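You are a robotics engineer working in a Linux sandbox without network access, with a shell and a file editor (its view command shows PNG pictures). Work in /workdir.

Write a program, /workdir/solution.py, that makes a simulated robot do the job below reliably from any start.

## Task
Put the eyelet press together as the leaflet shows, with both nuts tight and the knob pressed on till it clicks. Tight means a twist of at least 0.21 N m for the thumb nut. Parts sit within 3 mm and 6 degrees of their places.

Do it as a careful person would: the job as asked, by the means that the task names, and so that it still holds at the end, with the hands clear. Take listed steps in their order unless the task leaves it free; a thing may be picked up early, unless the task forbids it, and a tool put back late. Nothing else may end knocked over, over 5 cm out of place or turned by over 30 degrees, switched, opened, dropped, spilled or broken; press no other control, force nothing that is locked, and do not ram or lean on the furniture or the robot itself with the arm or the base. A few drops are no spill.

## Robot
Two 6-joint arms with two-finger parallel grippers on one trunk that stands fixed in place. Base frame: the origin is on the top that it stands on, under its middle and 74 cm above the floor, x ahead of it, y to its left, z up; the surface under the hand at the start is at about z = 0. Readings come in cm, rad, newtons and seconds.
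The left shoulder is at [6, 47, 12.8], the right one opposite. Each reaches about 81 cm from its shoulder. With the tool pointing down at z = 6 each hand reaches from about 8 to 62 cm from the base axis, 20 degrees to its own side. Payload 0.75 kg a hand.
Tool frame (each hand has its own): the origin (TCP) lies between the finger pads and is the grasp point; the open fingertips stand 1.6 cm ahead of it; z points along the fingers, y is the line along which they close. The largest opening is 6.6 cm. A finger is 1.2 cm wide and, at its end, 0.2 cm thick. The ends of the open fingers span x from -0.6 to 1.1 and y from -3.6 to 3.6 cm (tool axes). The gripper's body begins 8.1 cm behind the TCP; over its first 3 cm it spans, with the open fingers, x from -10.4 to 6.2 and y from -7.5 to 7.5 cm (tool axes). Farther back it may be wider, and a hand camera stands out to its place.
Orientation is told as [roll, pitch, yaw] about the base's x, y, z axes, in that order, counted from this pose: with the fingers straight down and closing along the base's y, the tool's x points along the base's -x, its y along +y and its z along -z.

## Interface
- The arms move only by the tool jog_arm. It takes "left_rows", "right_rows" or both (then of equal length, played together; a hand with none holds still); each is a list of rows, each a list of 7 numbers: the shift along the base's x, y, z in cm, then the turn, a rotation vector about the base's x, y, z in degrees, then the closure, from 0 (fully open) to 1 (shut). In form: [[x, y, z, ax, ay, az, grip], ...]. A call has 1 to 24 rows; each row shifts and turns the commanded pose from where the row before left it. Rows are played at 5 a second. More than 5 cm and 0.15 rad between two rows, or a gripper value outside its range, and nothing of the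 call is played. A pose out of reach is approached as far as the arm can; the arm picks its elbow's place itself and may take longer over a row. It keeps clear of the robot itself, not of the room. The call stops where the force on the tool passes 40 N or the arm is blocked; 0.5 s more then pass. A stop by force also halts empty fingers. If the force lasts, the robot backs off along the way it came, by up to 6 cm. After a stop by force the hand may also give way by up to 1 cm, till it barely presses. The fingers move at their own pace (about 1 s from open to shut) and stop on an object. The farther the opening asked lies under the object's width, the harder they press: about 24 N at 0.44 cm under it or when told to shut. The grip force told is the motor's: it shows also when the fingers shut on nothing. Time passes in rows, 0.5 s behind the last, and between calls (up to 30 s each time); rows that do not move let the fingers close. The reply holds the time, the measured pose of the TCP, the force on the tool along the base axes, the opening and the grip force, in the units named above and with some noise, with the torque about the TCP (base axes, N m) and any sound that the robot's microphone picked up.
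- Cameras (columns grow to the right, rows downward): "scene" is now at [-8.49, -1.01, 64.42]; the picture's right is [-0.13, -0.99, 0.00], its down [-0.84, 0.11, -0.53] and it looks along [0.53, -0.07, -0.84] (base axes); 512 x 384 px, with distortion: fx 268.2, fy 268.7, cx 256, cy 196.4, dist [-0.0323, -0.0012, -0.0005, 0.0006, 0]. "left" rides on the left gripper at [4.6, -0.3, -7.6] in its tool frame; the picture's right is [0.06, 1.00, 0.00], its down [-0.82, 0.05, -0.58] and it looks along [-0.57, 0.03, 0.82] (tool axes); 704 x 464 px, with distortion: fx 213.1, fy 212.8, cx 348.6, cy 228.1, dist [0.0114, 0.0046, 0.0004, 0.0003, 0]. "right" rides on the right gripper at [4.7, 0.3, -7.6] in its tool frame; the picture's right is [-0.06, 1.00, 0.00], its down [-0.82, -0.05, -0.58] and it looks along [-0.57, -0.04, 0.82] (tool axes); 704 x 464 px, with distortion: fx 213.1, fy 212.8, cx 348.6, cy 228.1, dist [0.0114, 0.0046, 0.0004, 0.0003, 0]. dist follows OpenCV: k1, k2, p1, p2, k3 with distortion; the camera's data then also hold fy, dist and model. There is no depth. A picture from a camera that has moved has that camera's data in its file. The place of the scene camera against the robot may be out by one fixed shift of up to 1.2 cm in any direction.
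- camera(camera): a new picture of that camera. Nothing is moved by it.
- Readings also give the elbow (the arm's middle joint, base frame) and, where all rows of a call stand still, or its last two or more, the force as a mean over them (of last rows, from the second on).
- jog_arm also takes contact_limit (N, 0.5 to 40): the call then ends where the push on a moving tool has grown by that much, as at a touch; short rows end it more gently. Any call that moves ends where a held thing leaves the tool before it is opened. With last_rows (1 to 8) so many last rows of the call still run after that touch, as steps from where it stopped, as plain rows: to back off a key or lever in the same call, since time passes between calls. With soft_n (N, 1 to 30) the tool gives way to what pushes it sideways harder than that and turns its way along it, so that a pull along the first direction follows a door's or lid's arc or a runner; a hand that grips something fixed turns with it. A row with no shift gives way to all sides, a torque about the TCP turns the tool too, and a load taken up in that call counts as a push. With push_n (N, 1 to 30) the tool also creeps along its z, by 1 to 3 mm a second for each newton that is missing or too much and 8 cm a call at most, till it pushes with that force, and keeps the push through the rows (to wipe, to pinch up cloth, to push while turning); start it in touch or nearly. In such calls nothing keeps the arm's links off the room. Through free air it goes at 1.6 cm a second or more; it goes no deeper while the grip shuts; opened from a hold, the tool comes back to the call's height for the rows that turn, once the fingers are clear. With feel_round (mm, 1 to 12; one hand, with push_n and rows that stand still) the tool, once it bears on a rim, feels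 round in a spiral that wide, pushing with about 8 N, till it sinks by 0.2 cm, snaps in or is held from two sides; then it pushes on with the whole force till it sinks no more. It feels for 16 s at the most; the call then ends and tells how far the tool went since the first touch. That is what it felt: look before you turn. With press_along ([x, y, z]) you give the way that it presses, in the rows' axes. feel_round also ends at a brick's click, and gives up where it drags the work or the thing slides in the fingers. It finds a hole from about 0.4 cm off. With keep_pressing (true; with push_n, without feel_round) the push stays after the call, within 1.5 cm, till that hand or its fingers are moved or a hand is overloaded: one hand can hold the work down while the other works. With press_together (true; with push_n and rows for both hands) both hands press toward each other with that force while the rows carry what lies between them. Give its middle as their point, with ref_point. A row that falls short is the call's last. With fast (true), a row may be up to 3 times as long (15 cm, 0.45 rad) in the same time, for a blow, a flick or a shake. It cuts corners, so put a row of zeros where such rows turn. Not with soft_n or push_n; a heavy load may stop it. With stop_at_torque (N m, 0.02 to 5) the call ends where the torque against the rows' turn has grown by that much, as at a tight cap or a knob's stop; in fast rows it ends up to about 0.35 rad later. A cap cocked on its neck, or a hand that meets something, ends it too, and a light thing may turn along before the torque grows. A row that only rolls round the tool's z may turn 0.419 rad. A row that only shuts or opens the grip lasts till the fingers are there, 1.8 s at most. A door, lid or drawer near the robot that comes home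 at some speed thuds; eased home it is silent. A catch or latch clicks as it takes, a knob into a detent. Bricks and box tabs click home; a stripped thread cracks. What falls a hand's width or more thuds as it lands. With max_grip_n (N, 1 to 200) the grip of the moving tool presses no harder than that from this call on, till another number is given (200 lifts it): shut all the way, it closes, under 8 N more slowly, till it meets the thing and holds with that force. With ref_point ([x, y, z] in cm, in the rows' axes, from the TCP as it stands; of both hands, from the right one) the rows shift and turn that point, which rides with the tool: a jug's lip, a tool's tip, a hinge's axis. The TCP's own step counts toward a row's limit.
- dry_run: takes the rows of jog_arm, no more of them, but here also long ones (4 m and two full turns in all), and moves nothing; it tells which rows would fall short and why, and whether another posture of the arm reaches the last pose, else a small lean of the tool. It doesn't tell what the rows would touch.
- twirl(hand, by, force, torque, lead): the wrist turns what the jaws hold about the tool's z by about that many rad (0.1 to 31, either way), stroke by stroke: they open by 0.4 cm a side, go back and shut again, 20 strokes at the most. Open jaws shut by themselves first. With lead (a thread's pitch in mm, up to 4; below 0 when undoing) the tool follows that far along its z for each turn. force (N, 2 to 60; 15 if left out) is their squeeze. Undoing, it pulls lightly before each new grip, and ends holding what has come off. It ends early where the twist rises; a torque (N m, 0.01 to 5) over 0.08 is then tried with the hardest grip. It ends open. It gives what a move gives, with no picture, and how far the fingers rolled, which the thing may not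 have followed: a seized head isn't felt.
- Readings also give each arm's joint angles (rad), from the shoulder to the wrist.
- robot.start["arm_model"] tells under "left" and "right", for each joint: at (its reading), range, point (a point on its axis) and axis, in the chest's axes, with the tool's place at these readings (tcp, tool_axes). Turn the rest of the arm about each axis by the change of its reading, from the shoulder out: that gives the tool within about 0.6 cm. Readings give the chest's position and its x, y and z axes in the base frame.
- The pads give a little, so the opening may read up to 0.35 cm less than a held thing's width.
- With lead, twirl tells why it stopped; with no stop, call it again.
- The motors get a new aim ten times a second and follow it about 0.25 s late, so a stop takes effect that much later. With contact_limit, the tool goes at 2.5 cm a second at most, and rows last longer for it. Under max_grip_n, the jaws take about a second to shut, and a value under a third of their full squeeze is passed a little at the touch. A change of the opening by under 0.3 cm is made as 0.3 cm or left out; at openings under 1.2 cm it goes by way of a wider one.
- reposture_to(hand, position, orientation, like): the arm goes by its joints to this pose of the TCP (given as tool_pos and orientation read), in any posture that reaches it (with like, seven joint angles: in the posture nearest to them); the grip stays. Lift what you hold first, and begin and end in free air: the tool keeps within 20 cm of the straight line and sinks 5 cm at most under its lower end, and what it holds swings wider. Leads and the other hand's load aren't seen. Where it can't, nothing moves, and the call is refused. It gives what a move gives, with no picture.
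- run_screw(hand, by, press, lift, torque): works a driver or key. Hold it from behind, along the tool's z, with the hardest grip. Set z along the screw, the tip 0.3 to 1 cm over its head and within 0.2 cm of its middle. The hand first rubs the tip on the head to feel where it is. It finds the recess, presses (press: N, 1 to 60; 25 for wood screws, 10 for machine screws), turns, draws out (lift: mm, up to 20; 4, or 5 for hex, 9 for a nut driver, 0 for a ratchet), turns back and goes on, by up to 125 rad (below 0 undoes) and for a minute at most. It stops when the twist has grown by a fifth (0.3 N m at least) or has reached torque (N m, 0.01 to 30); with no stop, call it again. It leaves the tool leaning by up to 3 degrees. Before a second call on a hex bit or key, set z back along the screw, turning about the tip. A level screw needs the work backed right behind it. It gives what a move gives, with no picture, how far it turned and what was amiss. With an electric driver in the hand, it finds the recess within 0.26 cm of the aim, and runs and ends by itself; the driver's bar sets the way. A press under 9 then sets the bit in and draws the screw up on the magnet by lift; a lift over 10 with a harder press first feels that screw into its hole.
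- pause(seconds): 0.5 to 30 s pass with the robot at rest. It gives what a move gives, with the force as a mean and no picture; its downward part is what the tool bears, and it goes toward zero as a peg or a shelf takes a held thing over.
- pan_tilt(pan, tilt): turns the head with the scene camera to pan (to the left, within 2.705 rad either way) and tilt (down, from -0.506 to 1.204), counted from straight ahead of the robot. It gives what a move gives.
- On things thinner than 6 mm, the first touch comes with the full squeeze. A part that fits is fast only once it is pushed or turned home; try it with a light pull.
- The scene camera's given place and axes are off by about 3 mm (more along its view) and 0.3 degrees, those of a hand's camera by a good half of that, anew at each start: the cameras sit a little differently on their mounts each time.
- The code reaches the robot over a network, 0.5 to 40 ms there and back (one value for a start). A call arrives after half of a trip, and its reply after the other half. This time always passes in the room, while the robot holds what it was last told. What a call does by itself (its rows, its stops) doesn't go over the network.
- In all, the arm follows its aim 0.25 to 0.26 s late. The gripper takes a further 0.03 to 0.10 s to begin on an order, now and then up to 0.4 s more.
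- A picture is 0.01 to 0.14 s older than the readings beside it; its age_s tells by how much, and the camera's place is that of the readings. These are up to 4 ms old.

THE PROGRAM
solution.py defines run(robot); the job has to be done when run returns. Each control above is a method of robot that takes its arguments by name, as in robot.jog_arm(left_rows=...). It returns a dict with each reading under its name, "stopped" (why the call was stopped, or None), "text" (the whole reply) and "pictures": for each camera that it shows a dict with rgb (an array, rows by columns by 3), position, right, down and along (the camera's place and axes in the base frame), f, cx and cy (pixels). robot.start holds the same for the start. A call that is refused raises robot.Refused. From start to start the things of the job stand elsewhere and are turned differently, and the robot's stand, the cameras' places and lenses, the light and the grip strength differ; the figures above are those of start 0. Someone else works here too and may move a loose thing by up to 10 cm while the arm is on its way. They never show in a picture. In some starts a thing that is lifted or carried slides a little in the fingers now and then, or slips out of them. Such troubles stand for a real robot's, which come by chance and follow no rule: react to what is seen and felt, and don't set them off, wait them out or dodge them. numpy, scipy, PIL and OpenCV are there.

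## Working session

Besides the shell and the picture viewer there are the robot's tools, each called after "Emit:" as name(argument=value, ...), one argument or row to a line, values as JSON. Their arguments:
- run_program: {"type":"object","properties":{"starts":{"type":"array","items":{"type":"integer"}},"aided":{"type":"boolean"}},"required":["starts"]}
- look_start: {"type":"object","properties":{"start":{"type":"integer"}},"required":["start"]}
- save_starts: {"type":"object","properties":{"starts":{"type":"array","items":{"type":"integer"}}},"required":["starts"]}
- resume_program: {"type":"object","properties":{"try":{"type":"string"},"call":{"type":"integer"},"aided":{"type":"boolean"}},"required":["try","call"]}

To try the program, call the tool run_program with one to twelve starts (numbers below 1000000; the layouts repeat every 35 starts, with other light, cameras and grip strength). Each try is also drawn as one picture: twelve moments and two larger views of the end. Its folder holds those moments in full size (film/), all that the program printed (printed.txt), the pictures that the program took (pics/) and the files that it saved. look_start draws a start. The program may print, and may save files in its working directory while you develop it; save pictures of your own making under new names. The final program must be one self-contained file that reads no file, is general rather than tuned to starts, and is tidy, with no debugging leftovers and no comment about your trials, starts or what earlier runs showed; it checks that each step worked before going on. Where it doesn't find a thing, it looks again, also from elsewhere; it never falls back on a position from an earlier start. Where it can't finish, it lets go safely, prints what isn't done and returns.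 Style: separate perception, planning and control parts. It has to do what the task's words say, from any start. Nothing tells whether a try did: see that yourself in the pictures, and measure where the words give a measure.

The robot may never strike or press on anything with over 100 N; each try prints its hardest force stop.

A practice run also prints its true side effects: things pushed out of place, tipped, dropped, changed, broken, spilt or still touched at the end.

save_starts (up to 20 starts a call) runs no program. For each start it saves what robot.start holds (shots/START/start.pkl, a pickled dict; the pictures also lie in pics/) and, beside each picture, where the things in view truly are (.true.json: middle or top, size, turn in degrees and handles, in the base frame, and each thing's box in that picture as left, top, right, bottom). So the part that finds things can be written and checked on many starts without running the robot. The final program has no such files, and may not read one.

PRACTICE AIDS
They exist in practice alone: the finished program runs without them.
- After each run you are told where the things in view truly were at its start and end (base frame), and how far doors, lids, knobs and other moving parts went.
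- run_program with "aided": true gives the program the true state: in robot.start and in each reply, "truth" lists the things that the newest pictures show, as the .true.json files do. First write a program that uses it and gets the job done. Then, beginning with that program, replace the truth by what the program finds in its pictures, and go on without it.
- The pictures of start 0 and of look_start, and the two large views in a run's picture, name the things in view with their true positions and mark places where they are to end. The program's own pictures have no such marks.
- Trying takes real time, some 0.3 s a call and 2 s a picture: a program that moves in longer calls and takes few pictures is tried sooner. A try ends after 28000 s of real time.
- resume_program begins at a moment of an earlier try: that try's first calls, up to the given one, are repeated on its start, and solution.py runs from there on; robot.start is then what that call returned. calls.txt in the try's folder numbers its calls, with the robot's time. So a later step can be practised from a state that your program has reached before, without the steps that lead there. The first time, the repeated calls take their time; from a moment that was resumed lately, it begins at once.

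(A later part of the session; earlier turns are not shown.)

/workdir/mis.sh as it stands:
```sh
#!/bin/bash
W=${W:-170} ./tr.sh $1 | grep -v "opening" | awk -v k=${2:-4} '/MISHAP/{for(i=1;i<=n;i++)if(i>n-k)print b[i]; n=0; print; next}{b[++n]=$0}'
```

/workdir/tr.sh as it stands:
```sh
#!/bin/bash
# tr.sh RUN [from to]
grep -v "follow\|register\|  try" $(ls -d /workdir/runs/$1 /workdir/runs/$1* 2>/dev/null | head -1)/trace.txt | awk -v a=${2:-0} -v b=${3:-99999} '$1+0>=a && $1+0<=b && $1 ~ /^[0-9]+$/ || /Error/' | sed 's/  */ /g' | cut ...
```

```bash
cd /workdir; W=140 ./tr.sh 038_start162 38 135 | grep -v "dry_run\|opening" | head -36; W=150 ./mis.sh 038_start168 7 | head -9; W=150 ./mis.sh 038_start143 2 | head -8; grep " plan \|dry_run" runs/038_start171/trace.txt | awk '$1>300 && $1<400' | sed 's/  */ /g' | cut -c1-110 | head -20
```

```text
40 INVENTORY 15 views 313s gui:100 die:103 spr:104 spr:99 bar:104 die:99 hea:105 nut:108 nut:106 plu:112 lev:105 pin:112/117 kno:103/90
40 STEP 0 edge guide real 460
40 plan L 0.5 | [16.2 36.2 3.1] lean 10 az 127 q5 4 | [27.7 1.5 5.2] lean 10 az 90 q5 23 Seat 3.5s
43 refit edge guide [ 0.1 -0.8 -0.3 mm 0.0 0.0 0.1] 1.05 at [-79.9 345.2 -0.0 mm 0.0 -0.0 37.2] [43]
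46 refit edge guide [ -0.1 -0.0 -0.1 mm -0.0 -0.0 0.0] 1.05 at [-80.0 345.2 -0.1 mm 0.0 -0.0 37.2] [46]
47 aim 3,-7,4 | 0.1 -0.0 0.3 F 0.2 -1.4 1.8
49 slide 1,-3,106 -2,5,-1 | 0.1 -0.0 0.1 F -0.7 -1.8 1.3
55 refit edge guide [ 0.7 -0.1 -1.9 mm 0.1 0.0 -0.1] 0.35 at [ 48.6 3.8 55.4 mm 0.3 -0.7 0.8] [54, 55]
56 !! MISHAP the edge guide has moved in the fingers
62 refit edge guide [ -0.6 -9.2 -2.6 mm -4.5 -0.1 -1.4] 0.56 at [112.7 39.1 22.8 mm -6.0 -0.8 -2.4] [61, 62]
65 refit edge guide [ -0.0 -0.2 1.5 mm -0.2 -0.0 -0.1] 0.46 at [118.5 53.3 21.4 mm -1.5 -0.8 -0.5] [64, 65]
67 !! MISHAP something is in the way of the left hand
67 aim -18,-49,89 | -0.6 -0.6 -0.5 F -0.1 -3.0 8.8
75 refit edge guide [ -0.1 0.3 4.6 mm -0.1 -22.1 1.5] 0.72 at [119.7 140.4 19.0 mm 17.1 -17.2 -87.3] [74, 75]
75 !! MISHAP the edge guide is held awkwardly
82 refit edge guide [ 2.3 2.4 0.1 mm -0.1 0.1 0.0] 0.91 at [-78.1 313.0 15.5 mm 0.0 0.1 -44.9] [81, 82]
84 aim -4,1,-1 | -0.2 0.1 -0.1 F -0.9 -0.8 0.9
86 slide 1,-2,28 10,1,23 | -0.0 -0.3 -0.1 F -5.6 -1.6 18.2
90 refit edge guide [ 0.7 -0.2 -0.7 mm -0.0 0.3 -0.0] 1.02 at [-78.3 310.0 0.1 mm -0.0 0.0 -45.0] [89, 90]
90 plan L 0.5 | [15.8 32.6 3.1] lean 10 az 45 q5 61 | [27.7 1.5 5.2] lean 10 az 90 q5 23 Seat 1.9s
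93 refit edge guide [ -0.4 0.1 -0.1 mm -0.0 0.0 -0.0] 1.05 at [-78.7 310.0 0.0 mm -0.1 0.0 -45.0] [93]
96 refit edge guide [ 0.1 0.1 -0.1 mm -0.0 0.0 -0.0] 1.05 at [-78.6 310.1 -0.1 mm -0.1 0.0 -45.0] [96]
97 aim -4,4,8 | -0.2 0.0 -0.1 F 0.1 -0.8 1.6
99 slide -8,-6,104 -5,-6,-9 | -0.1 -0.1 -0.1 F 0.0 -1.0 2.0
106 refit edge guide [ -0.1 0.7 -0.0 mm -0.2 -0.0 0.0] 0.98 at [ 35.3 -1.1 55.7 mm -0.2 -0.2 -0.3] [105, 106]
110 aim 14,-9,-2 -14,7,-7 -5,-1,-4 | 0.3 -0.1 0.1 F 0.5 -1.5 1.8
111 slide -3,2,-26 | 0.2 -0.0 -0.0 F -0.2 -2.9 0.6
111 slide | 0.2 -0.0 -0.0 F -0.2 -2.9 0.6
112 slide -4,4,7 | 0.0 -0.0 0.1 F -1.8 2.9 3.3
116 refit edge guide [ -0.0 -0.0 0.0 mm -0.1 -0.2 -0.0] 1.06 at [ 37.6 0.3 21.9 mm -0.1 -0.2 0.1] [115, 116]
116 STEP 1 bottom die real 619
116 plan L 0.5 | [27. 17.7 7. ] lean 0 az -122 q5 7 | [24. 1.8 5.2] lean 0 az 0 q5 -23 Seat 3.2s
119 refit bottom die [ -0.1 -0.5 -0.1 mm -0.1 -0.1 0.0] 0.87 at [ 30.1 159.7 26.3 mm -0.1 -0.0 -0.0] [119]
122 refit bottom die [ 0.0 0.0 0.0 mm -0.1 -0.1 0.0] 0.87 at [ 30.1 159.7 26.4 mm -0.2 -0.1 0.0] [122]
123 aim -7,-9,-6 | -0.0 0.1 -0.3 F 0.2 -1.0 1.3
125 slide -8,10,87 -8,15,-1 | 0.0 -0.2 0.0 F -0.5 -0.5 1.6
70 STEP 0 edge guide real 725
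70 plan L 1.1749999999999998 | [20.1 24.6 3.1] lean 20 az 0 q5 -94 | [33.4 -9. 5.3] lean 20 az -90 q5 32 Seat 5.1s
73 refit edge guide [ 0.3 -0.7 0.0 mm -0.0 0.0 0.0] 1.06 at [-104.0 323.7 0.1 mm 0.0 0.0 89.9] [73]
74 > dry_run every row is in reach
76 refit edge guide [ -0.2 -0.3 0.4 mm -0.0 0.1 -0.1] 1.06 at [-104.1 323.4 0.5 mm 0.0 0.1 89.8] [76]
77 aim -6,5,1 | 0.1 -0.0 0.1 F -1.2 -0.1 2.1
79 slide -4,1,108 3,1,-2 | 0.1 -0.1 0.1 F -0.1 -0.2 1.5
81 !! MISHAP no clear way for the left arm
142 slide -3,-3,740 2,-4,678 -0,-2,594 3,2,526 3,3,455 3,3,381 2,3,308 2,4,241 1,8,169 0,6,95 1,8,17 -3,2,-5 | 0.2 -0.0 -0.1 F -2.5 -1.0 1.9
146 refit return spring [ 0.6 -1.1 -1.6 mm 0.4 -0.4 -0.0] 1.14 at [ 0.4 61.1 19.1 mm 0.6 -0.4 -0.0] [145, 146]
146 !! MISHAP the return spring does not sit in its place
157 > dry_run every row is in reach
159 refit return spring [ 0.9 -0.2 -0.6 mm -0.0 -0.0 0.0] 0.62 at [-84.1 220.0 -1.4 mm -0.1 0.1 -0.0] [159]
159 !! MISHAP the return spring is not where it was
305 > dry_run left hand would fall short: row 2 (row 2: the arm would meet the robot's body; short by 0.4 cm a
305 plan R 0.0 | [ 5.9 -4.4 2.3] lean 15 az 96 q5 -9 | [ 31.2 -20. 3.2] lean 0 az 90 q5 47 Station 66.6s
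310 > dry_run right hand would fall short: row 2 (row 2: the arm would meet the robot's body; short by 2.4 cm 
310 plan R 0.5 | [ 5.8 -4.9 2.7] lean 18 az 130 q5 -117 | [ 31.1 -19.9 3.6] lean 10 az 45 q5 3 Station 37.0s
314 > dry_run right hand would fall short: row 2 (row 2: the arm would meet the robot's body; short by 1.8 cm 
314 plan R 0.5 | [ 5.8 -4.8 2.7] lean 18 az 131 q5 -117 | [ 31.1 -19.9 3.6] lean 10 az 45 q5 3 Station 36.6s
317 > dry_run right hand would fall short: row 2 (row 2: the arm would meet the robot's body; short by 1.2 cm 
354 plan L 0.0 | [ 6. -4.8 2.2] lean 10 az 96 q5 -6 | [31. 23.9 3.2] lean 5 az -45 q5 3 Station 63.3s
358 > dry_run every row is in reach
381 plan L 0.0 | [30.9 23.4 3.1] lean 30 az 45 q5 -125 | [19.7 8.6 15.1] lean 60 az -150 q5 -59 Seat 2.8s
385 > dry_run every row is in reach
```

```bash
cd /workdir && wc -l src/*.py && cat src/h_task.py
```

```text
   270 src/a_geom.py
   246 src/b_parts.py
   113 src/c_robot.py
   313 src/d_vision.py
   331 src/e_world.py
   390 src/f_plan.py
   233 src/g_control.py
   639 src/h_task.py
  2535 total


# ======================================================================================
# The job.
# ======================================================================================

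class Cell:
    """Both arms among the things: looking and getting about."""

    def __init__(self, robot):
        self.robot, self.world = robot, World()
        self.arms = [Arm(robot, "left"), Arm(robot, "right")]

    def other(self, arm):
        return self.arms[arm is self.arms[0]]

    def standing(self, *ignored):
        """Everything that stays where it is."""
        bodies = [TABLE, MAST, *GUARDS, self.world.surroundings, *self.world.things]
        return [body for body in bodies if body not in (None, *ignored)]

    def allows(self, arm, tool, *ignored):
        """Whether a hand can take a tool pose without bearing on anything."""
        room = Obstacles(self.standing(*ignored)).room_for_arm(arm.linkage, tool, arm.opening)
        return room.min() > -0.3 and arm.linkage.strain(tool) < np.inf

    def go(self, arm, goal):
        """Go to a tool pose if there is a clear way to it."""
        if arm.held_short:
            arm.take_command()
        obstacles = Obstacles(self.standing(arm.held) + self.other(arm).bodies[:-1])
        router = Router(arm.linkage, obstacles, arm.opening, arm.load)
        path = router.room(goal) > -0.4 and router.route(arm.pose, goal)
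        if path:
            arm.trim = np.zeros(6)
            arm.follow(path)
        return bool(path)

    def park(self, arm):
        goal = pose([20, 50 * arm.side, 24], tipped(-45 * arm.side, EZ) @ POINTING_DOWN)
        if not arm.held and norm(gap(arm.pose, goal)) > 2:
            self.go(arm, goal)

    def park_both(self):
        for arm in 2 * self.arms:
            self.park(arm)

    def set_fingers(self, arm, opening):
        """Open or shut empty fingers, elsewhere if there is no room for it here."""
        gapes = np.arange(opening, arm.opening, math.copysign(1, arm.opening - opening))
        fingers = [finger for gape in gapes for finger in fingers_at(arm.pose, gape)]
        if Obstacles(self.standing(*GUARDS)).room(fingers).min() < 0:
            self.park(arm)
        arm.set_opening(opening)

    def travel(self, arm, goal, *later):
        """Go to a tool pose; the other arm makes room for it and for any later poses."""
        other = self.other(arm)
        swept = [body for tool in (goal, *later) for body in arm.linkage.bodies(tool, arm.opening)]
        if Obstacles(other.bodies[:-1]).room(swept).min() < 0.7:
            self.park(other)
        if not self.go(arm, goal):
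            self.park(other)
            if not self.go(arm, goal):
                raise Mishap(f"no clear way for the {arm.name} arm")

    def look(self, arm):
        """A picture from a hand, placed exactly against the bed."""
        view, doubt = arm.view(self.other(arm).bodies), arm.deviation.doubt(arm.q)
        fit = self.world.register(view, doubt)
        if fit.agreement < 0.5:
            near, view.pose = fit.agreement, arm.pose
            fit = self.world.register(view, doubt + spread((1, 1, 0.2), (0.5, 0.5, 1)))
            if fit.agreement < max(near + 0.1, 0.5):
                view.pose = arm.pose
                return view
            for each in self.arms:
                each.deviation.allow_slide(0.5)
        arm.deviation.learn(arm.q, view.pose, fit.information)
        arm.carry_along()
        return view

    def both_look(self):
        return [self.look(arm) for arm in self.arms]

    def watch(self, arm, part, *later, afresh=False):
        """Take a free hand's camera where it adds most to the other's view of a part's tip."""
        worker, target = self.other(arm), part.pose[:3, 3]
        swept = [body for tool in (worker.pose, *later)
                 for body in worker.linkage.bodies(tool, worker.opening + 1)]
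        points = part.skeleton[part.shape.skeleton[:, 2] < 3]
        theirs, ours = (unit(target - (each.pose @ each.mount)[:3, 3]) for each in (worker, arm))
        blinds, scenery = worker.bodies, [body for body in self.world.things if body is not part]

        def merit(tool):
            view = arm.view_from(tool, blinds)
            sight = unit(target - view.eye)
            if afresh and angle_between(sight, ours) < 25 * DEG:
                return 0
            return (view.shows(points, scenery).mean() / math.sqrt(norm(target - view.eye))
                    * norm(np.cross(sight, theirs)) * norm(sight[:2]))

        self.set_fingers(arm, FULL_OPENING)
        options = vantages(arm, Obstacles(self.standing() + swept), target, merit)
        for tool in itertools.islice(options, 12):
            if norm(gap(arm.pose, tool)) < 0.1 or self.go(arm, tool):
                return


class Surveyor:
    """Finds the bed and the loose parts."""

    SPOTS = [(-10, 20), (-9, 5), (10, 5), (12, 20), (12, 36), (-10, 36), (2, 50)]   # from the bed

    def __init__(self, cell):
        self.cell, self.world, self.arms = cell, cell.world, cell.arms
        self.random = np.random.default_rng(0)

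    def overview(self, pan=0.0, tilt=1.05):
        self.cell.park_both()
        self.cell.robot.pan_tilt(pan=pan, tilt=tilt)
        picture = self.cell.robot.camera(camera="scene")["pictures"]["scene"]
        blinds = self.arms[0].bodies + self.arms[1].bodies
        return View(picture, camera_pose(picture), pose(), blinds)

    def find_bed(self):
        gazes = (0, 1.05), (0.5, 0.95), (-0.5, 0.95), (0, 0.7)
        if not any(self.world.locate_bed(self.overview(*gaze)) for gaze in gazes):
            raise Mishap("the press bed is nowhere to be seen")

    def tour(self, scatter):
        """Views from the head, and from both hands all over the bench."""
        views = [self.overview()]
        self.world.register(views[0], spread(0.8, 0.4))
        for arm in self.arms:
            arm.set_opening(FULL_OPENING)
            for spot in self.SPOTS:
                dx, dy, turn = scatter * self.random.uniform(-1, 1, 3)
                attitude = tipped(6 * turn - 80 * arm.side, EZ) @ tipped(-10) @ POINTING_DOWN
                above = [spot[0] + dx, spot[1] * arm.side + dy, 20.5]
                tool = pose(apply(self.world.bed.pose, above), attitude)
                if self.cell.allows(arm, shifted(tool, -3 * EZ)) and self.cell.go(arm, tool):
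                    views.append(self.cell.look(arm))
            self.cell.park(arm)
        return views

    def survey(self):
        """Find all loose parts, looking again from elsewhere while one is missing."""
        views = []
        for scatter in (1, 7):
            views += self.tour(scatter)
            self.world.fit_leaflet(views, 0.5)
            fixed = self.cell.standing(TABLE, *GUARDS, *self.world.loose)
            bases = [arm.bodies[-1] for arm in self.arms]
            Inventory(self.world, views, fixed + bases).place_parts()
            if all(part.pose is not None for part in self.world.parts):
                return


class Handler:
    """Takes up loose parts and sets them down."""

    def __init__(self, cell):
        self.cell, self.world, self.arms = cell, cell.world, cell.arms
        self.failed = []    # tool poses of moves that went wrong

    def hands(self, part, daring=0.0):
        obstacles = Obstacles(self.cell.standing(part), daring)
        return [(arm.linkage, obstacles) for arm in self.arms]

    def stops(self, part, rests, grasps=None):
        hands = self.hands(part)
        return [Station(part.kind, at, hands, grasps)
                for at in free_places(part.kind, rests, self.world.bed, hands[0][1])]

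    def plan(self, step, part):
        """The next move: to the seat, or else to a stop where the part can be taken anew."""
        kind = part.kind
        seat = Seat(step, self.world.seat(step), self.hands(part))
        for daring in (0, 0.25):
            sources = [Station(kind, at, self.hands(part, daring))
                       for at in (part.pose, levelled(part, kind.rests[:2], 20))]
            sources[1].costs += 3 * norm(gap(part.pose, sources[1].pose)[3:])
            for station, tool in itertools.product((*sources, seat), self.failed):
                station.shun(tool)
            for regrasps in range(3):
                stops = self.stops(part, kind.rests[:regrasps])
                if move := first_move(sources, stops, seat, regrasps):
                    return move
        raise Mishap(f"no way to take the {kind.name} to its place")

    def sight(self, arm, part, shift):
        """Look at a loose part from near by; returns the motion from where it was thought to be."""
        expected, tilt = part.pose, part.tilt_doubt
        near = guess(part, expected, (shift, shift, 0.05 + 0.04 * tilt), (tilt, tilt, 3))
        upset = guess(part, expected, (0.7, 0.7, 0.15), 8)
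        margin = 0.18 if abs(expected[2, 2]) > 0.999 else 0.07      # what stands level stays so
        likeness = self.world.refit(part, [self.cell.look(arm)], near, upset, margin=margin)
        if likeness < max(0.62 - 0.1 * part.setbacks, 0.4):
            part.pose = expected
            raise Mishap(f"the {part.kind.name} is not where it was")
        part.pose = part.nearest_twin(part.pose, expected)
        return part.pose @ inv(expected)

    def grip(self, arm, part, move):
        """Take hold of a part; False where it lies otherwise than the move was planned for."""
        self.cell.set_fingers(arm, move.grasp.wide)
        self.cell.travel(arm, backed(move.take, LOOK_FROM), move.take)
        take = self.sight(arm, part, 0.4) @ move.take
        has_room = all(self.cell.allows(arm, backed(take, way), part) for way in (0, 3))
        if not has_room or norm(gap(move.take, take)[3:]) > 10 * DEG:
            return False
        if not arm.may_reach(backed(take, 2.3), backed(take, -0.1)):
            self.failed.append(move.take)
            return False
        arm.glide(backed(take, 3.0))
        change = gap(take, self.sight(arm, part, 0.15) @ take)
        if norm(change[:3]) > 0.4 or norm(change[3:]) > 10 * DEG:
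            return False
        arm.aim(backed(take, 2.3), take[:3, 2], PAD, 0.15)
        if arm.slide(take, take[:3, 2], 1.3) > 0.35:
            arm.withdraw(-3 * take[:3, 2])
            raise Mishap(f"the fingers did not get round the {part.kind.name}")
        arm.set_opening(0)
        if abs(arm.opening + 0.15 - move.grasp.width) > 0.4:
            raise Mishap(f"the fingers missed the {part.kind.name}")
        part.pose = squared_up(part, arm.pose, move.grasp)
        arm.note_hold(part)
        return True

    def lift(self, arm, direction):
        """Draw the held part straight out of whatever it lies on or in."""
        part = arm.held
        obstacles = Obstacles(self.cell.standing(part))

        def clear(way):
            lifted = Body(part.shape, shifted(part.pose, (way - 0.8) * direction))
            return obstacles.room([lifted]).min() > -0.1

        arm.withdraw(next(filter(clear, np.arange(LIFT, 15, 0.5)), LIFT) * direction)
        arm.set_opening(0)

    def measure_hold(self, arm):
        """See how the part lies in the fingers; returns the views, if they show it there."""
        part, pads = arm.held, arm.pose @ pose(EZ)
        views = self.cell.both_look()
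        as_taken = spread_in(pads, part.pose, (0.1, 0.07, 0.1), (0.2, part.tilt_doubt, 0.2))
        slid = spread_in(pads, part.pose, (0.5, 0.08, 0.5), (0.7, 8, 0.7))
        if self.world.refit(part, views, (part.pose, as_taken), (part.pose, slid)) < 0.45:
            arm.carry_along()
            return []
        arm.note_hold(part)
        return views

    def line_up(self, arm, at):
        """Bring the held part to a pose nearby, by sight; returns the last views of it."""
        for _ in range(3):
            views = self.measure_hold(arm)
            ready = arm.holding_at(at)
            if not self.cell.allows(arm, ready, arm.held):
                raise Mishap(f"the {arm.held.kind.name} is held awkwardly")
            turn = norm(gap(arm.pose, ready)[3:])
            if turn > 6 * DEG:
                self.cell.travel(arm, ready)
            else:
                arm.glide(ready)
            if turn < 3 * DEG:
                break
        return views

    def let_go(self, arm):
        arm.note_hold(None)
        arm.set_opening(arm.opening + 0.85)
        arm.withdraw(retreat(arm, Obstacles(self.cell.standing())))

    def set_down(self, arm, stop, tool):
        part = arm.held
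        self.cell.travel(arm, shifted(tool, LIFT * EZ), tool)
        self.cell.watch(self.cell.other(arm), part, tool)
        self.line_up(arm, shifted(stop.pose, 1.2 * EZ))
        arm.aim(arm.holding_at(shifted(stop.pose, 0.5 * EZ)), -EZ, PAD, 0.15)
        arm.slide(arm.holding_at(shifted(stop.pose, -0.15 * EZ)), -EZ, 0.4)
        self.let_go(arm)
        part.tilt_doubt = 0.35
        as_put = guess(part, stop.pose, (0.3, 0.3, 0.05), (0.2, 0.2, 3))
        if self.world.refit(part, self.cell.both_look(), as_put) < 0.65:
            raise Mishap(f"the {part.kind.name} did not stay where it was put")

    def put_aside(self, arm):
        """Set the held part down wherever that is easiest with the present hold."""
        part, hand = arm.held, self.arms.index(arm)
        grasps = [Grasp(inv(arm.load.pose), arm.opening, 0)]
        for rest in part.kind.rests:
            stop = easiest_stop(self.stops(part, [rest], grasps), hand)
            if stop:
                return self.set_down(arm, stop, stop.tool(hand, 0))
        raise Mishap(f"no place to set the {part.kind.name} down")


class Fitter:
    """Puts held parts in their seats, and turns or presses them home."""

    TIGHT = 0.21        # N m
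    LEAD = 0.02         # how far a nut advances for each rad

    def __init__(self, cell, handler):
        self.cell, self.world, self.arms, self.handler = cell, cell.world, cell.arms, handler

    def short(self, step, part):
        """How far short of its seat a part is, along the way in."""
        seat = self.world.seat(step)
        return (part.middle - apply(seat, part.shape.middle)) @ seat[:3, 2]

    def thread(self, arm, step, gate):
        """Get the part's leading end through a gate, by gentle tries."""
        part, watcher, search = arm.held, self.cell.other(arm), HoleSearch(step.seat[:3, 2])
        for attempt in range(15):
            seat = self.world.seat(step)
            if attempt % 6 == 0:
                self.cell.watch(watcher, part, arm.holding_at(seat), afresh=attempt > 0)
            if attempt % 3 == 0:
                views = self.handler.line_up(arm, seat @ pose((gate + 1.0) * EZ))
                if not views:
                    raise Mishap(f"the {part.kind.name} has moved in the fingers")
                seat = self.world.review_seat(step, views)
                if not self.cell.allows(arm, arm.holding_at(seat @ pose(step.drop * EZ)), part):
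                    raise Mishap(f"the {part.kind.name} is held awkwardly")
            axis = seat[:3, 2]
            entry = arm.holding_at(shifted(seat, gate * axis + search.best()))
            arm.aim(shifted(entry, 0.3 * axis), -axis, arm.load.pose[:3, 3])
            if all(arm.slide(shifted(entry, -depth * axis), -axis) < 0.23 for depth in (0.4, 0.75)):
                return
            search.missed_at(gap(seat, part.pose)[:3])
            if step.push:
                arm.work_in(-step.push * axis, 0.5 * step.push, arm.load.pose[:3, 3])
                if self.short(step, part) < gate - 0.3:
                    return
            arm.glide(shifted(arm.pose, 0.6 * axis))
        raise Mishap(f"the {part.kind.name} would not go in")

    def run_in(self, arm, step, short):
        """Slide a threaded part on till it is a given way short of its seat.

        Where it binds, it is worked in, or held lightly so that it can find its own line.
        """
        seat, left = self.world.seat(step), np.inf
        axis = seat[:3, 2]
        for attempt in range(12):
            if attempt == 2:
                self.handler.measure_hold(arm)
            before, left = left, arm.slide(arm.holding_at(seat @ pose((short - 0.08) * EZ)), -axis)
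            if left < 0.26 or attempt > 0 and short + left < step.drop:
                return
            if step.push:
                arm.work_in(-step.push * axis, min(0.5 + 0.15 * attempt, 1) * step.push, PAD)
            else:
                arm.set_opening(0, LIGHT_GRIP)
            if attempt > 2 and left > before - 0.2:
                break
        if not step.push or left > 1.6:
            raise Mishap(f"the {step.kind.name} stuck {left:.1f} cm short")

    def insert(self, arm, step, move):
        seat = move.target
        self.cell.travel(arm, shifted(move.leave, (step.gates[0] + HOVER) * seat.axis), move.leave)
        self.thread(arm, step, step.gates[0])
        for gate in step.gates[1:]:
            self.run_in(arm, step, gate + 0.9)
            arm.set_opening(0)
            self.thread(arm, step, gate)
        if step.kind is KNOB:
            self.press(arm, seat.axis, arm.load.middle, (3, 6, 11, 15, 18, 21))
        else:
            release = seat.shortfall(*seat.hands[move.hand], move.grasp, arm.holding_at(seat.pose))
            self.run_in(arm, step, min(release, step.drop))

    def come_down(self, arm, tool, direction, opening):
        """Bring empty fingers to a pose at the press, along a direction."""
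        self.cell.set_fingers(arm, opening)
        self.cell.travel(arm, shifted(tool, -2.5 * direction), tool)
        self.cell.look(arm)
        arm.aim(shifted(tool, -1.3 * direction), direction, PAD, 0.1)
        arm.slide(tool, direction, 0.7)

    def stroke(self, arm, tool, angles, limit):
        """Grip a nut and roll the wrist through some angles, till the twist passes a limit.

        Returns the twists felt, and whether the nut held the hand back.
        """
        tool = arm.rolled(tool, angles[0])
        arm.roll(tool, angles[0], 0.41)
        arm.settle(tool, 0.11)
        arm.set_opening(0)
        if abs(arm.opening - 2.6) > 0.4:
            raise Mishap("the fingers missed the thumb nut")
        twists, held_back = [], False
        for angle in angles[1:]:
            arm.roll(tool, angle, 0.25)
            twists.append(arm.twist)
            held_back = arm.twist > limit or norm(gap(tool, arm.pose)[:2]) > 0.35
            if held_back:
                break
        arm.set_opening(3.9)
        return twists, held_back

    def tighten(self, step, left):
        """Run a nut down, then twist it till the twist, less the friction of running, is enough."""
        seat = self.world.seat(step)
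        arm = min(self.arms, key=lambda each: norm(each.linkage.shoulder - seat[:3, 3]))
        last = arm.rolled(seat @ pose((0.6 + FINGERTIP) * EZ, POINTING_DOWN), 0)
        self.cell.park(self.cell.other(arm))
        self.come_down(arm, backed(last, left), -EZ, 3.9)
        running = []
        for _ in range(14):
            angles = np.linspace(-2.8, 2.8, 5 if left > 0.12 else 15)
            twists, held_back = self.stroke(arm, backed(last, max(left - 0.05, 0)), angles, 0.27)
            left -= self.LEAD * (angles[len(twists)] - angles[0])
            running += twists[:-1]
            if held_back:
                peaks = [max(self.stroke(arm, last, first + 0.07 * np.arange(8), np.inf)[0])
                         for first in (-0.42, 0)]
                twist = max(peaks) - np.median(running or [0.1])
                print(f"thumb nut twisted to {twist:.2f} N m")
                if twist >= self.TIGHT:
                    arm.settle(last @ pose(rotation=rot(arm.q[5] * EZ)), 0.2)
                    return arm.withdraw(4 * EZ)
        raise Mishap("the thumb nut did not get tight")

    def heard_click(self):
        return any("snap" in sound or "click" in sound for arm in self.arms for sound in arm.sounds)

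    def press(self, arm, axis, point, forces):
        """Press against an axis with growing forces, till a click is heard."""
        start = arm.pose
        for force in forces:
            if not self.heard_click():
                sunk = gap(start, arm.pose)[:3] @ axis
                arm.press(-force * axis, point, shifted(start, sunk * axis))
        arm.relax()

    def push_home(self, step, part, forces):
        """Push on the end of a part with the tips of the shut fingers."""
        seat = self.world.seat(step)
        axis, short = seat[:3, 2], self.short(step, part)
        end = apply(seat, 2 * part.shape.middle)
        tools = [pose(end, tipped(yaw, EZ) @ tipped(lean) @ POINTING_DOWN) @ pose(-PAD)
                 for yaw in range(0, 360, 15) for lean in range(-45, 46, 15)]
        options = [(arm.linkage.strain(shifted(tool, 3 * axis)) + 2 * slant, arm, tool)
                   for arm in self.arms for tool in tools
                   if (slant := angle_between(tool[:3, 2], -axis)) < 62 * DEG]
        for _, arm, tool in sorted(options, key=lambda option: option[0]):
            ready = shifted(tool, (short + 3) * axis)
            if self.cell.allows(arm, tool, part) and self.cell.allows(arm, ready, part):
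                self.come_down(arm, shifted(tool, short * axis), -axis, 0)
                arm.slide(tool, -axis)
                self.press(arm, axis, PAD, forces)
                return arm.withdraw(2 * axis - 2 * tool[:3, 2])
        raise Mishap(f"no way to push the {part.kind.name} home")


class Assembler:
    """Does the steps of the leaflet, checking each."""

    ATTEMPTS = 8

    def __init__(self, robot):
        self.cell = Cell(robot)
        self.world, self.arms = self.cell.world, self.cell.arms
        self.surveyor, self.handler = Surveyor(self.cell), Handler(self.cell)
        self.fitter = Fitter(self.cell, self.handler)

    def off_axis(self, step, part):
        """How far a part is from the way into its seat."""
        if part.pose is None:
            return np.inf
        x, y, z = apply(inv(self.world.seat(step)), part.middle) - part.shape.middle
        return norm([x, y, z - np.clip(z, 0, step.gates[0])])

    def way_out(self, step, part):
        return self.world.seat(step)[:3, 2] if self.off_axis(step, part) < 0.7 else EZ

    def inspect(self, step, part, *shorts):
        """Look for a part on its way in, first at the given ways short of its seat.

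        Returns how far short it sits.
        """
        seat, views = self.world.seat(step), self.cell.both_look()
        for tried in (shorts, np.arange(0, step.gates[0], 0.4)):
            guesses = [guess(part, seat @ pose(short * EZ), 0.12, turn)
                       for turn in (0.5, 5) for short in tried]
            likeness = self.world.refit(part, views, *guesses)
            if likeness > 0.85:
                break
        part.pose = part.nearest_twin(part.pose, seat)
        askew = self.off_axis(step, part) > 0.3 or norm(gap(seat, part.pose)[3:]) > 5 * DEG
        if likeness < max(0.72 - 0.05 * part.setbacks, 0.55) or askew:
            raise Mishap(f"the {part.kind.name} does not sit in its place")
        return self.fitter.short(step, part)

    def carry(self, step, part, move):
        """Make one move; returns whether that has brought the part to its seat."""
        arm = self.arms[move.hand]
        if not self.handler.grip(arm, part, move):
            return False
        self.handler.lift(arm, self.way_out(step, part))
        if not isinstance(move.target, Seat):
            self.handler.set_down(arm, move.target, move.leave)
            return False
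        for each in self.arms:
            each.sounds.clear()
        self.fitter.insert(arm, step, move)
        self.handler.let_go(arm)
        return True

    def bring(self, step, part):
        """Take a loose part to its seat, with stops on the way where it needs another grasp."""
        for _ in range(6):
            move = self.handler.plan(step, part)
            try:
                if self.carry(step, part, move):
                    return
            except Mishap:
                self.handler.failed += [move.take, move.leave]
                raise
        raise Mishap(f"the {part.kind.name} could not be brought to its place")

    def finish(self, step, part):
        """Turn or press a part home where it needs that, and see that it is there."""
        short = self.inspect(step, part, 0 if self.fitter.heard_click() else step.snug)
        if step.kind is NUT and short < step.snug + 0.4:
            self.fitter.tighten(step, max(short, 0))
            short = self.inspect(step, part, 0)
        elif step.kind is KNOB and not self.fitter.heard_click():
            self.fitter.push_home(step, part, (6, 12, 17, 22, 27, 32))
            short = self.inspect(step, part, 0)
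            if not self.fitter.heard_click():
                raise Mishap("the lever knob did not click")
        elif step.push and short > 0.17:
            self.fitter.push_home(step, part, (step.push,))
            short = self.inspect(step, part, 0)
        if short > 0.25:
            raise Mishap(f"the {part.kind.name} sits {short:.1f} cm short of its place")
        self.world.fix(part)

    def free_hands(self, step):
        """Set down what is held and open the fingers; returns whether a part was set down."""
        for arm in self.arms:
            arm.take_command()
            if arm.closure == 1 and not (arm.held and arm.opening > 0.4):
                self.handler.let_go(arm)
        for arm in self.arms:
            if arm.held:
                self.handler.lift(arm, self.way_out(step, arm.held))
                self.handler.put_aside(arm)
                return True
        return False

    def is_in(self, step, part):
        """Whether a part is so far in that it only has to be turned or pushed home."""
        limit = 1.6 if step.push and part.setbacks % 2 else step.snug + 0.25
        return self.off_axis(step, part) < 0.3 and self.fitter.short(step, part) < limit

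    def part_for(self, step):
        return min((part for part in self.world.loose if part.kind is step.kind),
                   key=lambda part: self.off_axis(step, part))

    def gather_round(self, step):
        entering = Body(step.kind.shape, self.world.seat(step) @ pose(step.gates[-1] * EZ))
        for arm in self.arms:
            self.cell.watch(arm, entering)

    def find_again(self, step):
        """Look for a step's part at its seat, if it was last seen there, then on the bench."""
        part = self.part_for(step)
        if self.off_axis(step, part) < 4:
            self.gather_round(step)
            with contextlib.suppress(Mishap):
                self.inspect(step, part, step.snug)
                return
        self.surveyor.survey()

    def attempt(self, step, afresh):
        if afresh and not self.free_hands(step):
            self.find_again(step)
        part = self.part_for(step)
        if part.pose is None:
            raise Mishap(f"the {part.kind.name} is nowhere to be seen")
        if self.is_in(step, part):
            self.gather_round(step)
        else:
            self.bring(step, part)
        self.finish(step, part)

    def do(self, step):
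        for attempt in range(self.ATTEMPTS):
            try:
                return self.attempt(step, afresh=attempt > 0)
            except Mishap as mishap:
                print(f"{step.kind.name}: {mishap}")
                self.part_for(step).setbacks += 1
        raise Mishap(f"the {step.kind.name} could not be fitted")

    def begin(self):
        for arm in self.arms:
            arm.take_command()
            arm.set_opening(FULL_OPENING)
            arm.calibrate_camera()
        self.surveyor.find_bed()
        self.surveyor.survey()

    def end(self):
        """Leave the hands empty and clear, and tell what is not done."""
        left = LEAFLET[len(self.world.seated):]
        regardless = contextlib.suppress(Mishap, self.cell.robot.Refused)
        if left:
            with regardless:
                self.free_hands(left[0])
        for arm in self.arms:
            if arm.held:
                with regardless:
                    arm.slide(shifted(arm.pose, -arm.held.corners[:, 2].min() * EZ), -EZ)
                with regardless:
                    self.handler.let_go(arm)
        with regardless:
            self.cell.park_both()
        print("Not done: " + ", ".join(step.kind.name for step in left) if left
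              else "The eyelet press is put together.")


def run(robot):
    assembler = Assembler(robot)
    try:
        assembler.begin()
        for step in LEAFLET:
            assembler.do(step)
    except (Mishap, robot.Refused) as trouble:
        print(f"Giving up: {trouble}")
    finally:
        assembler.end()
```

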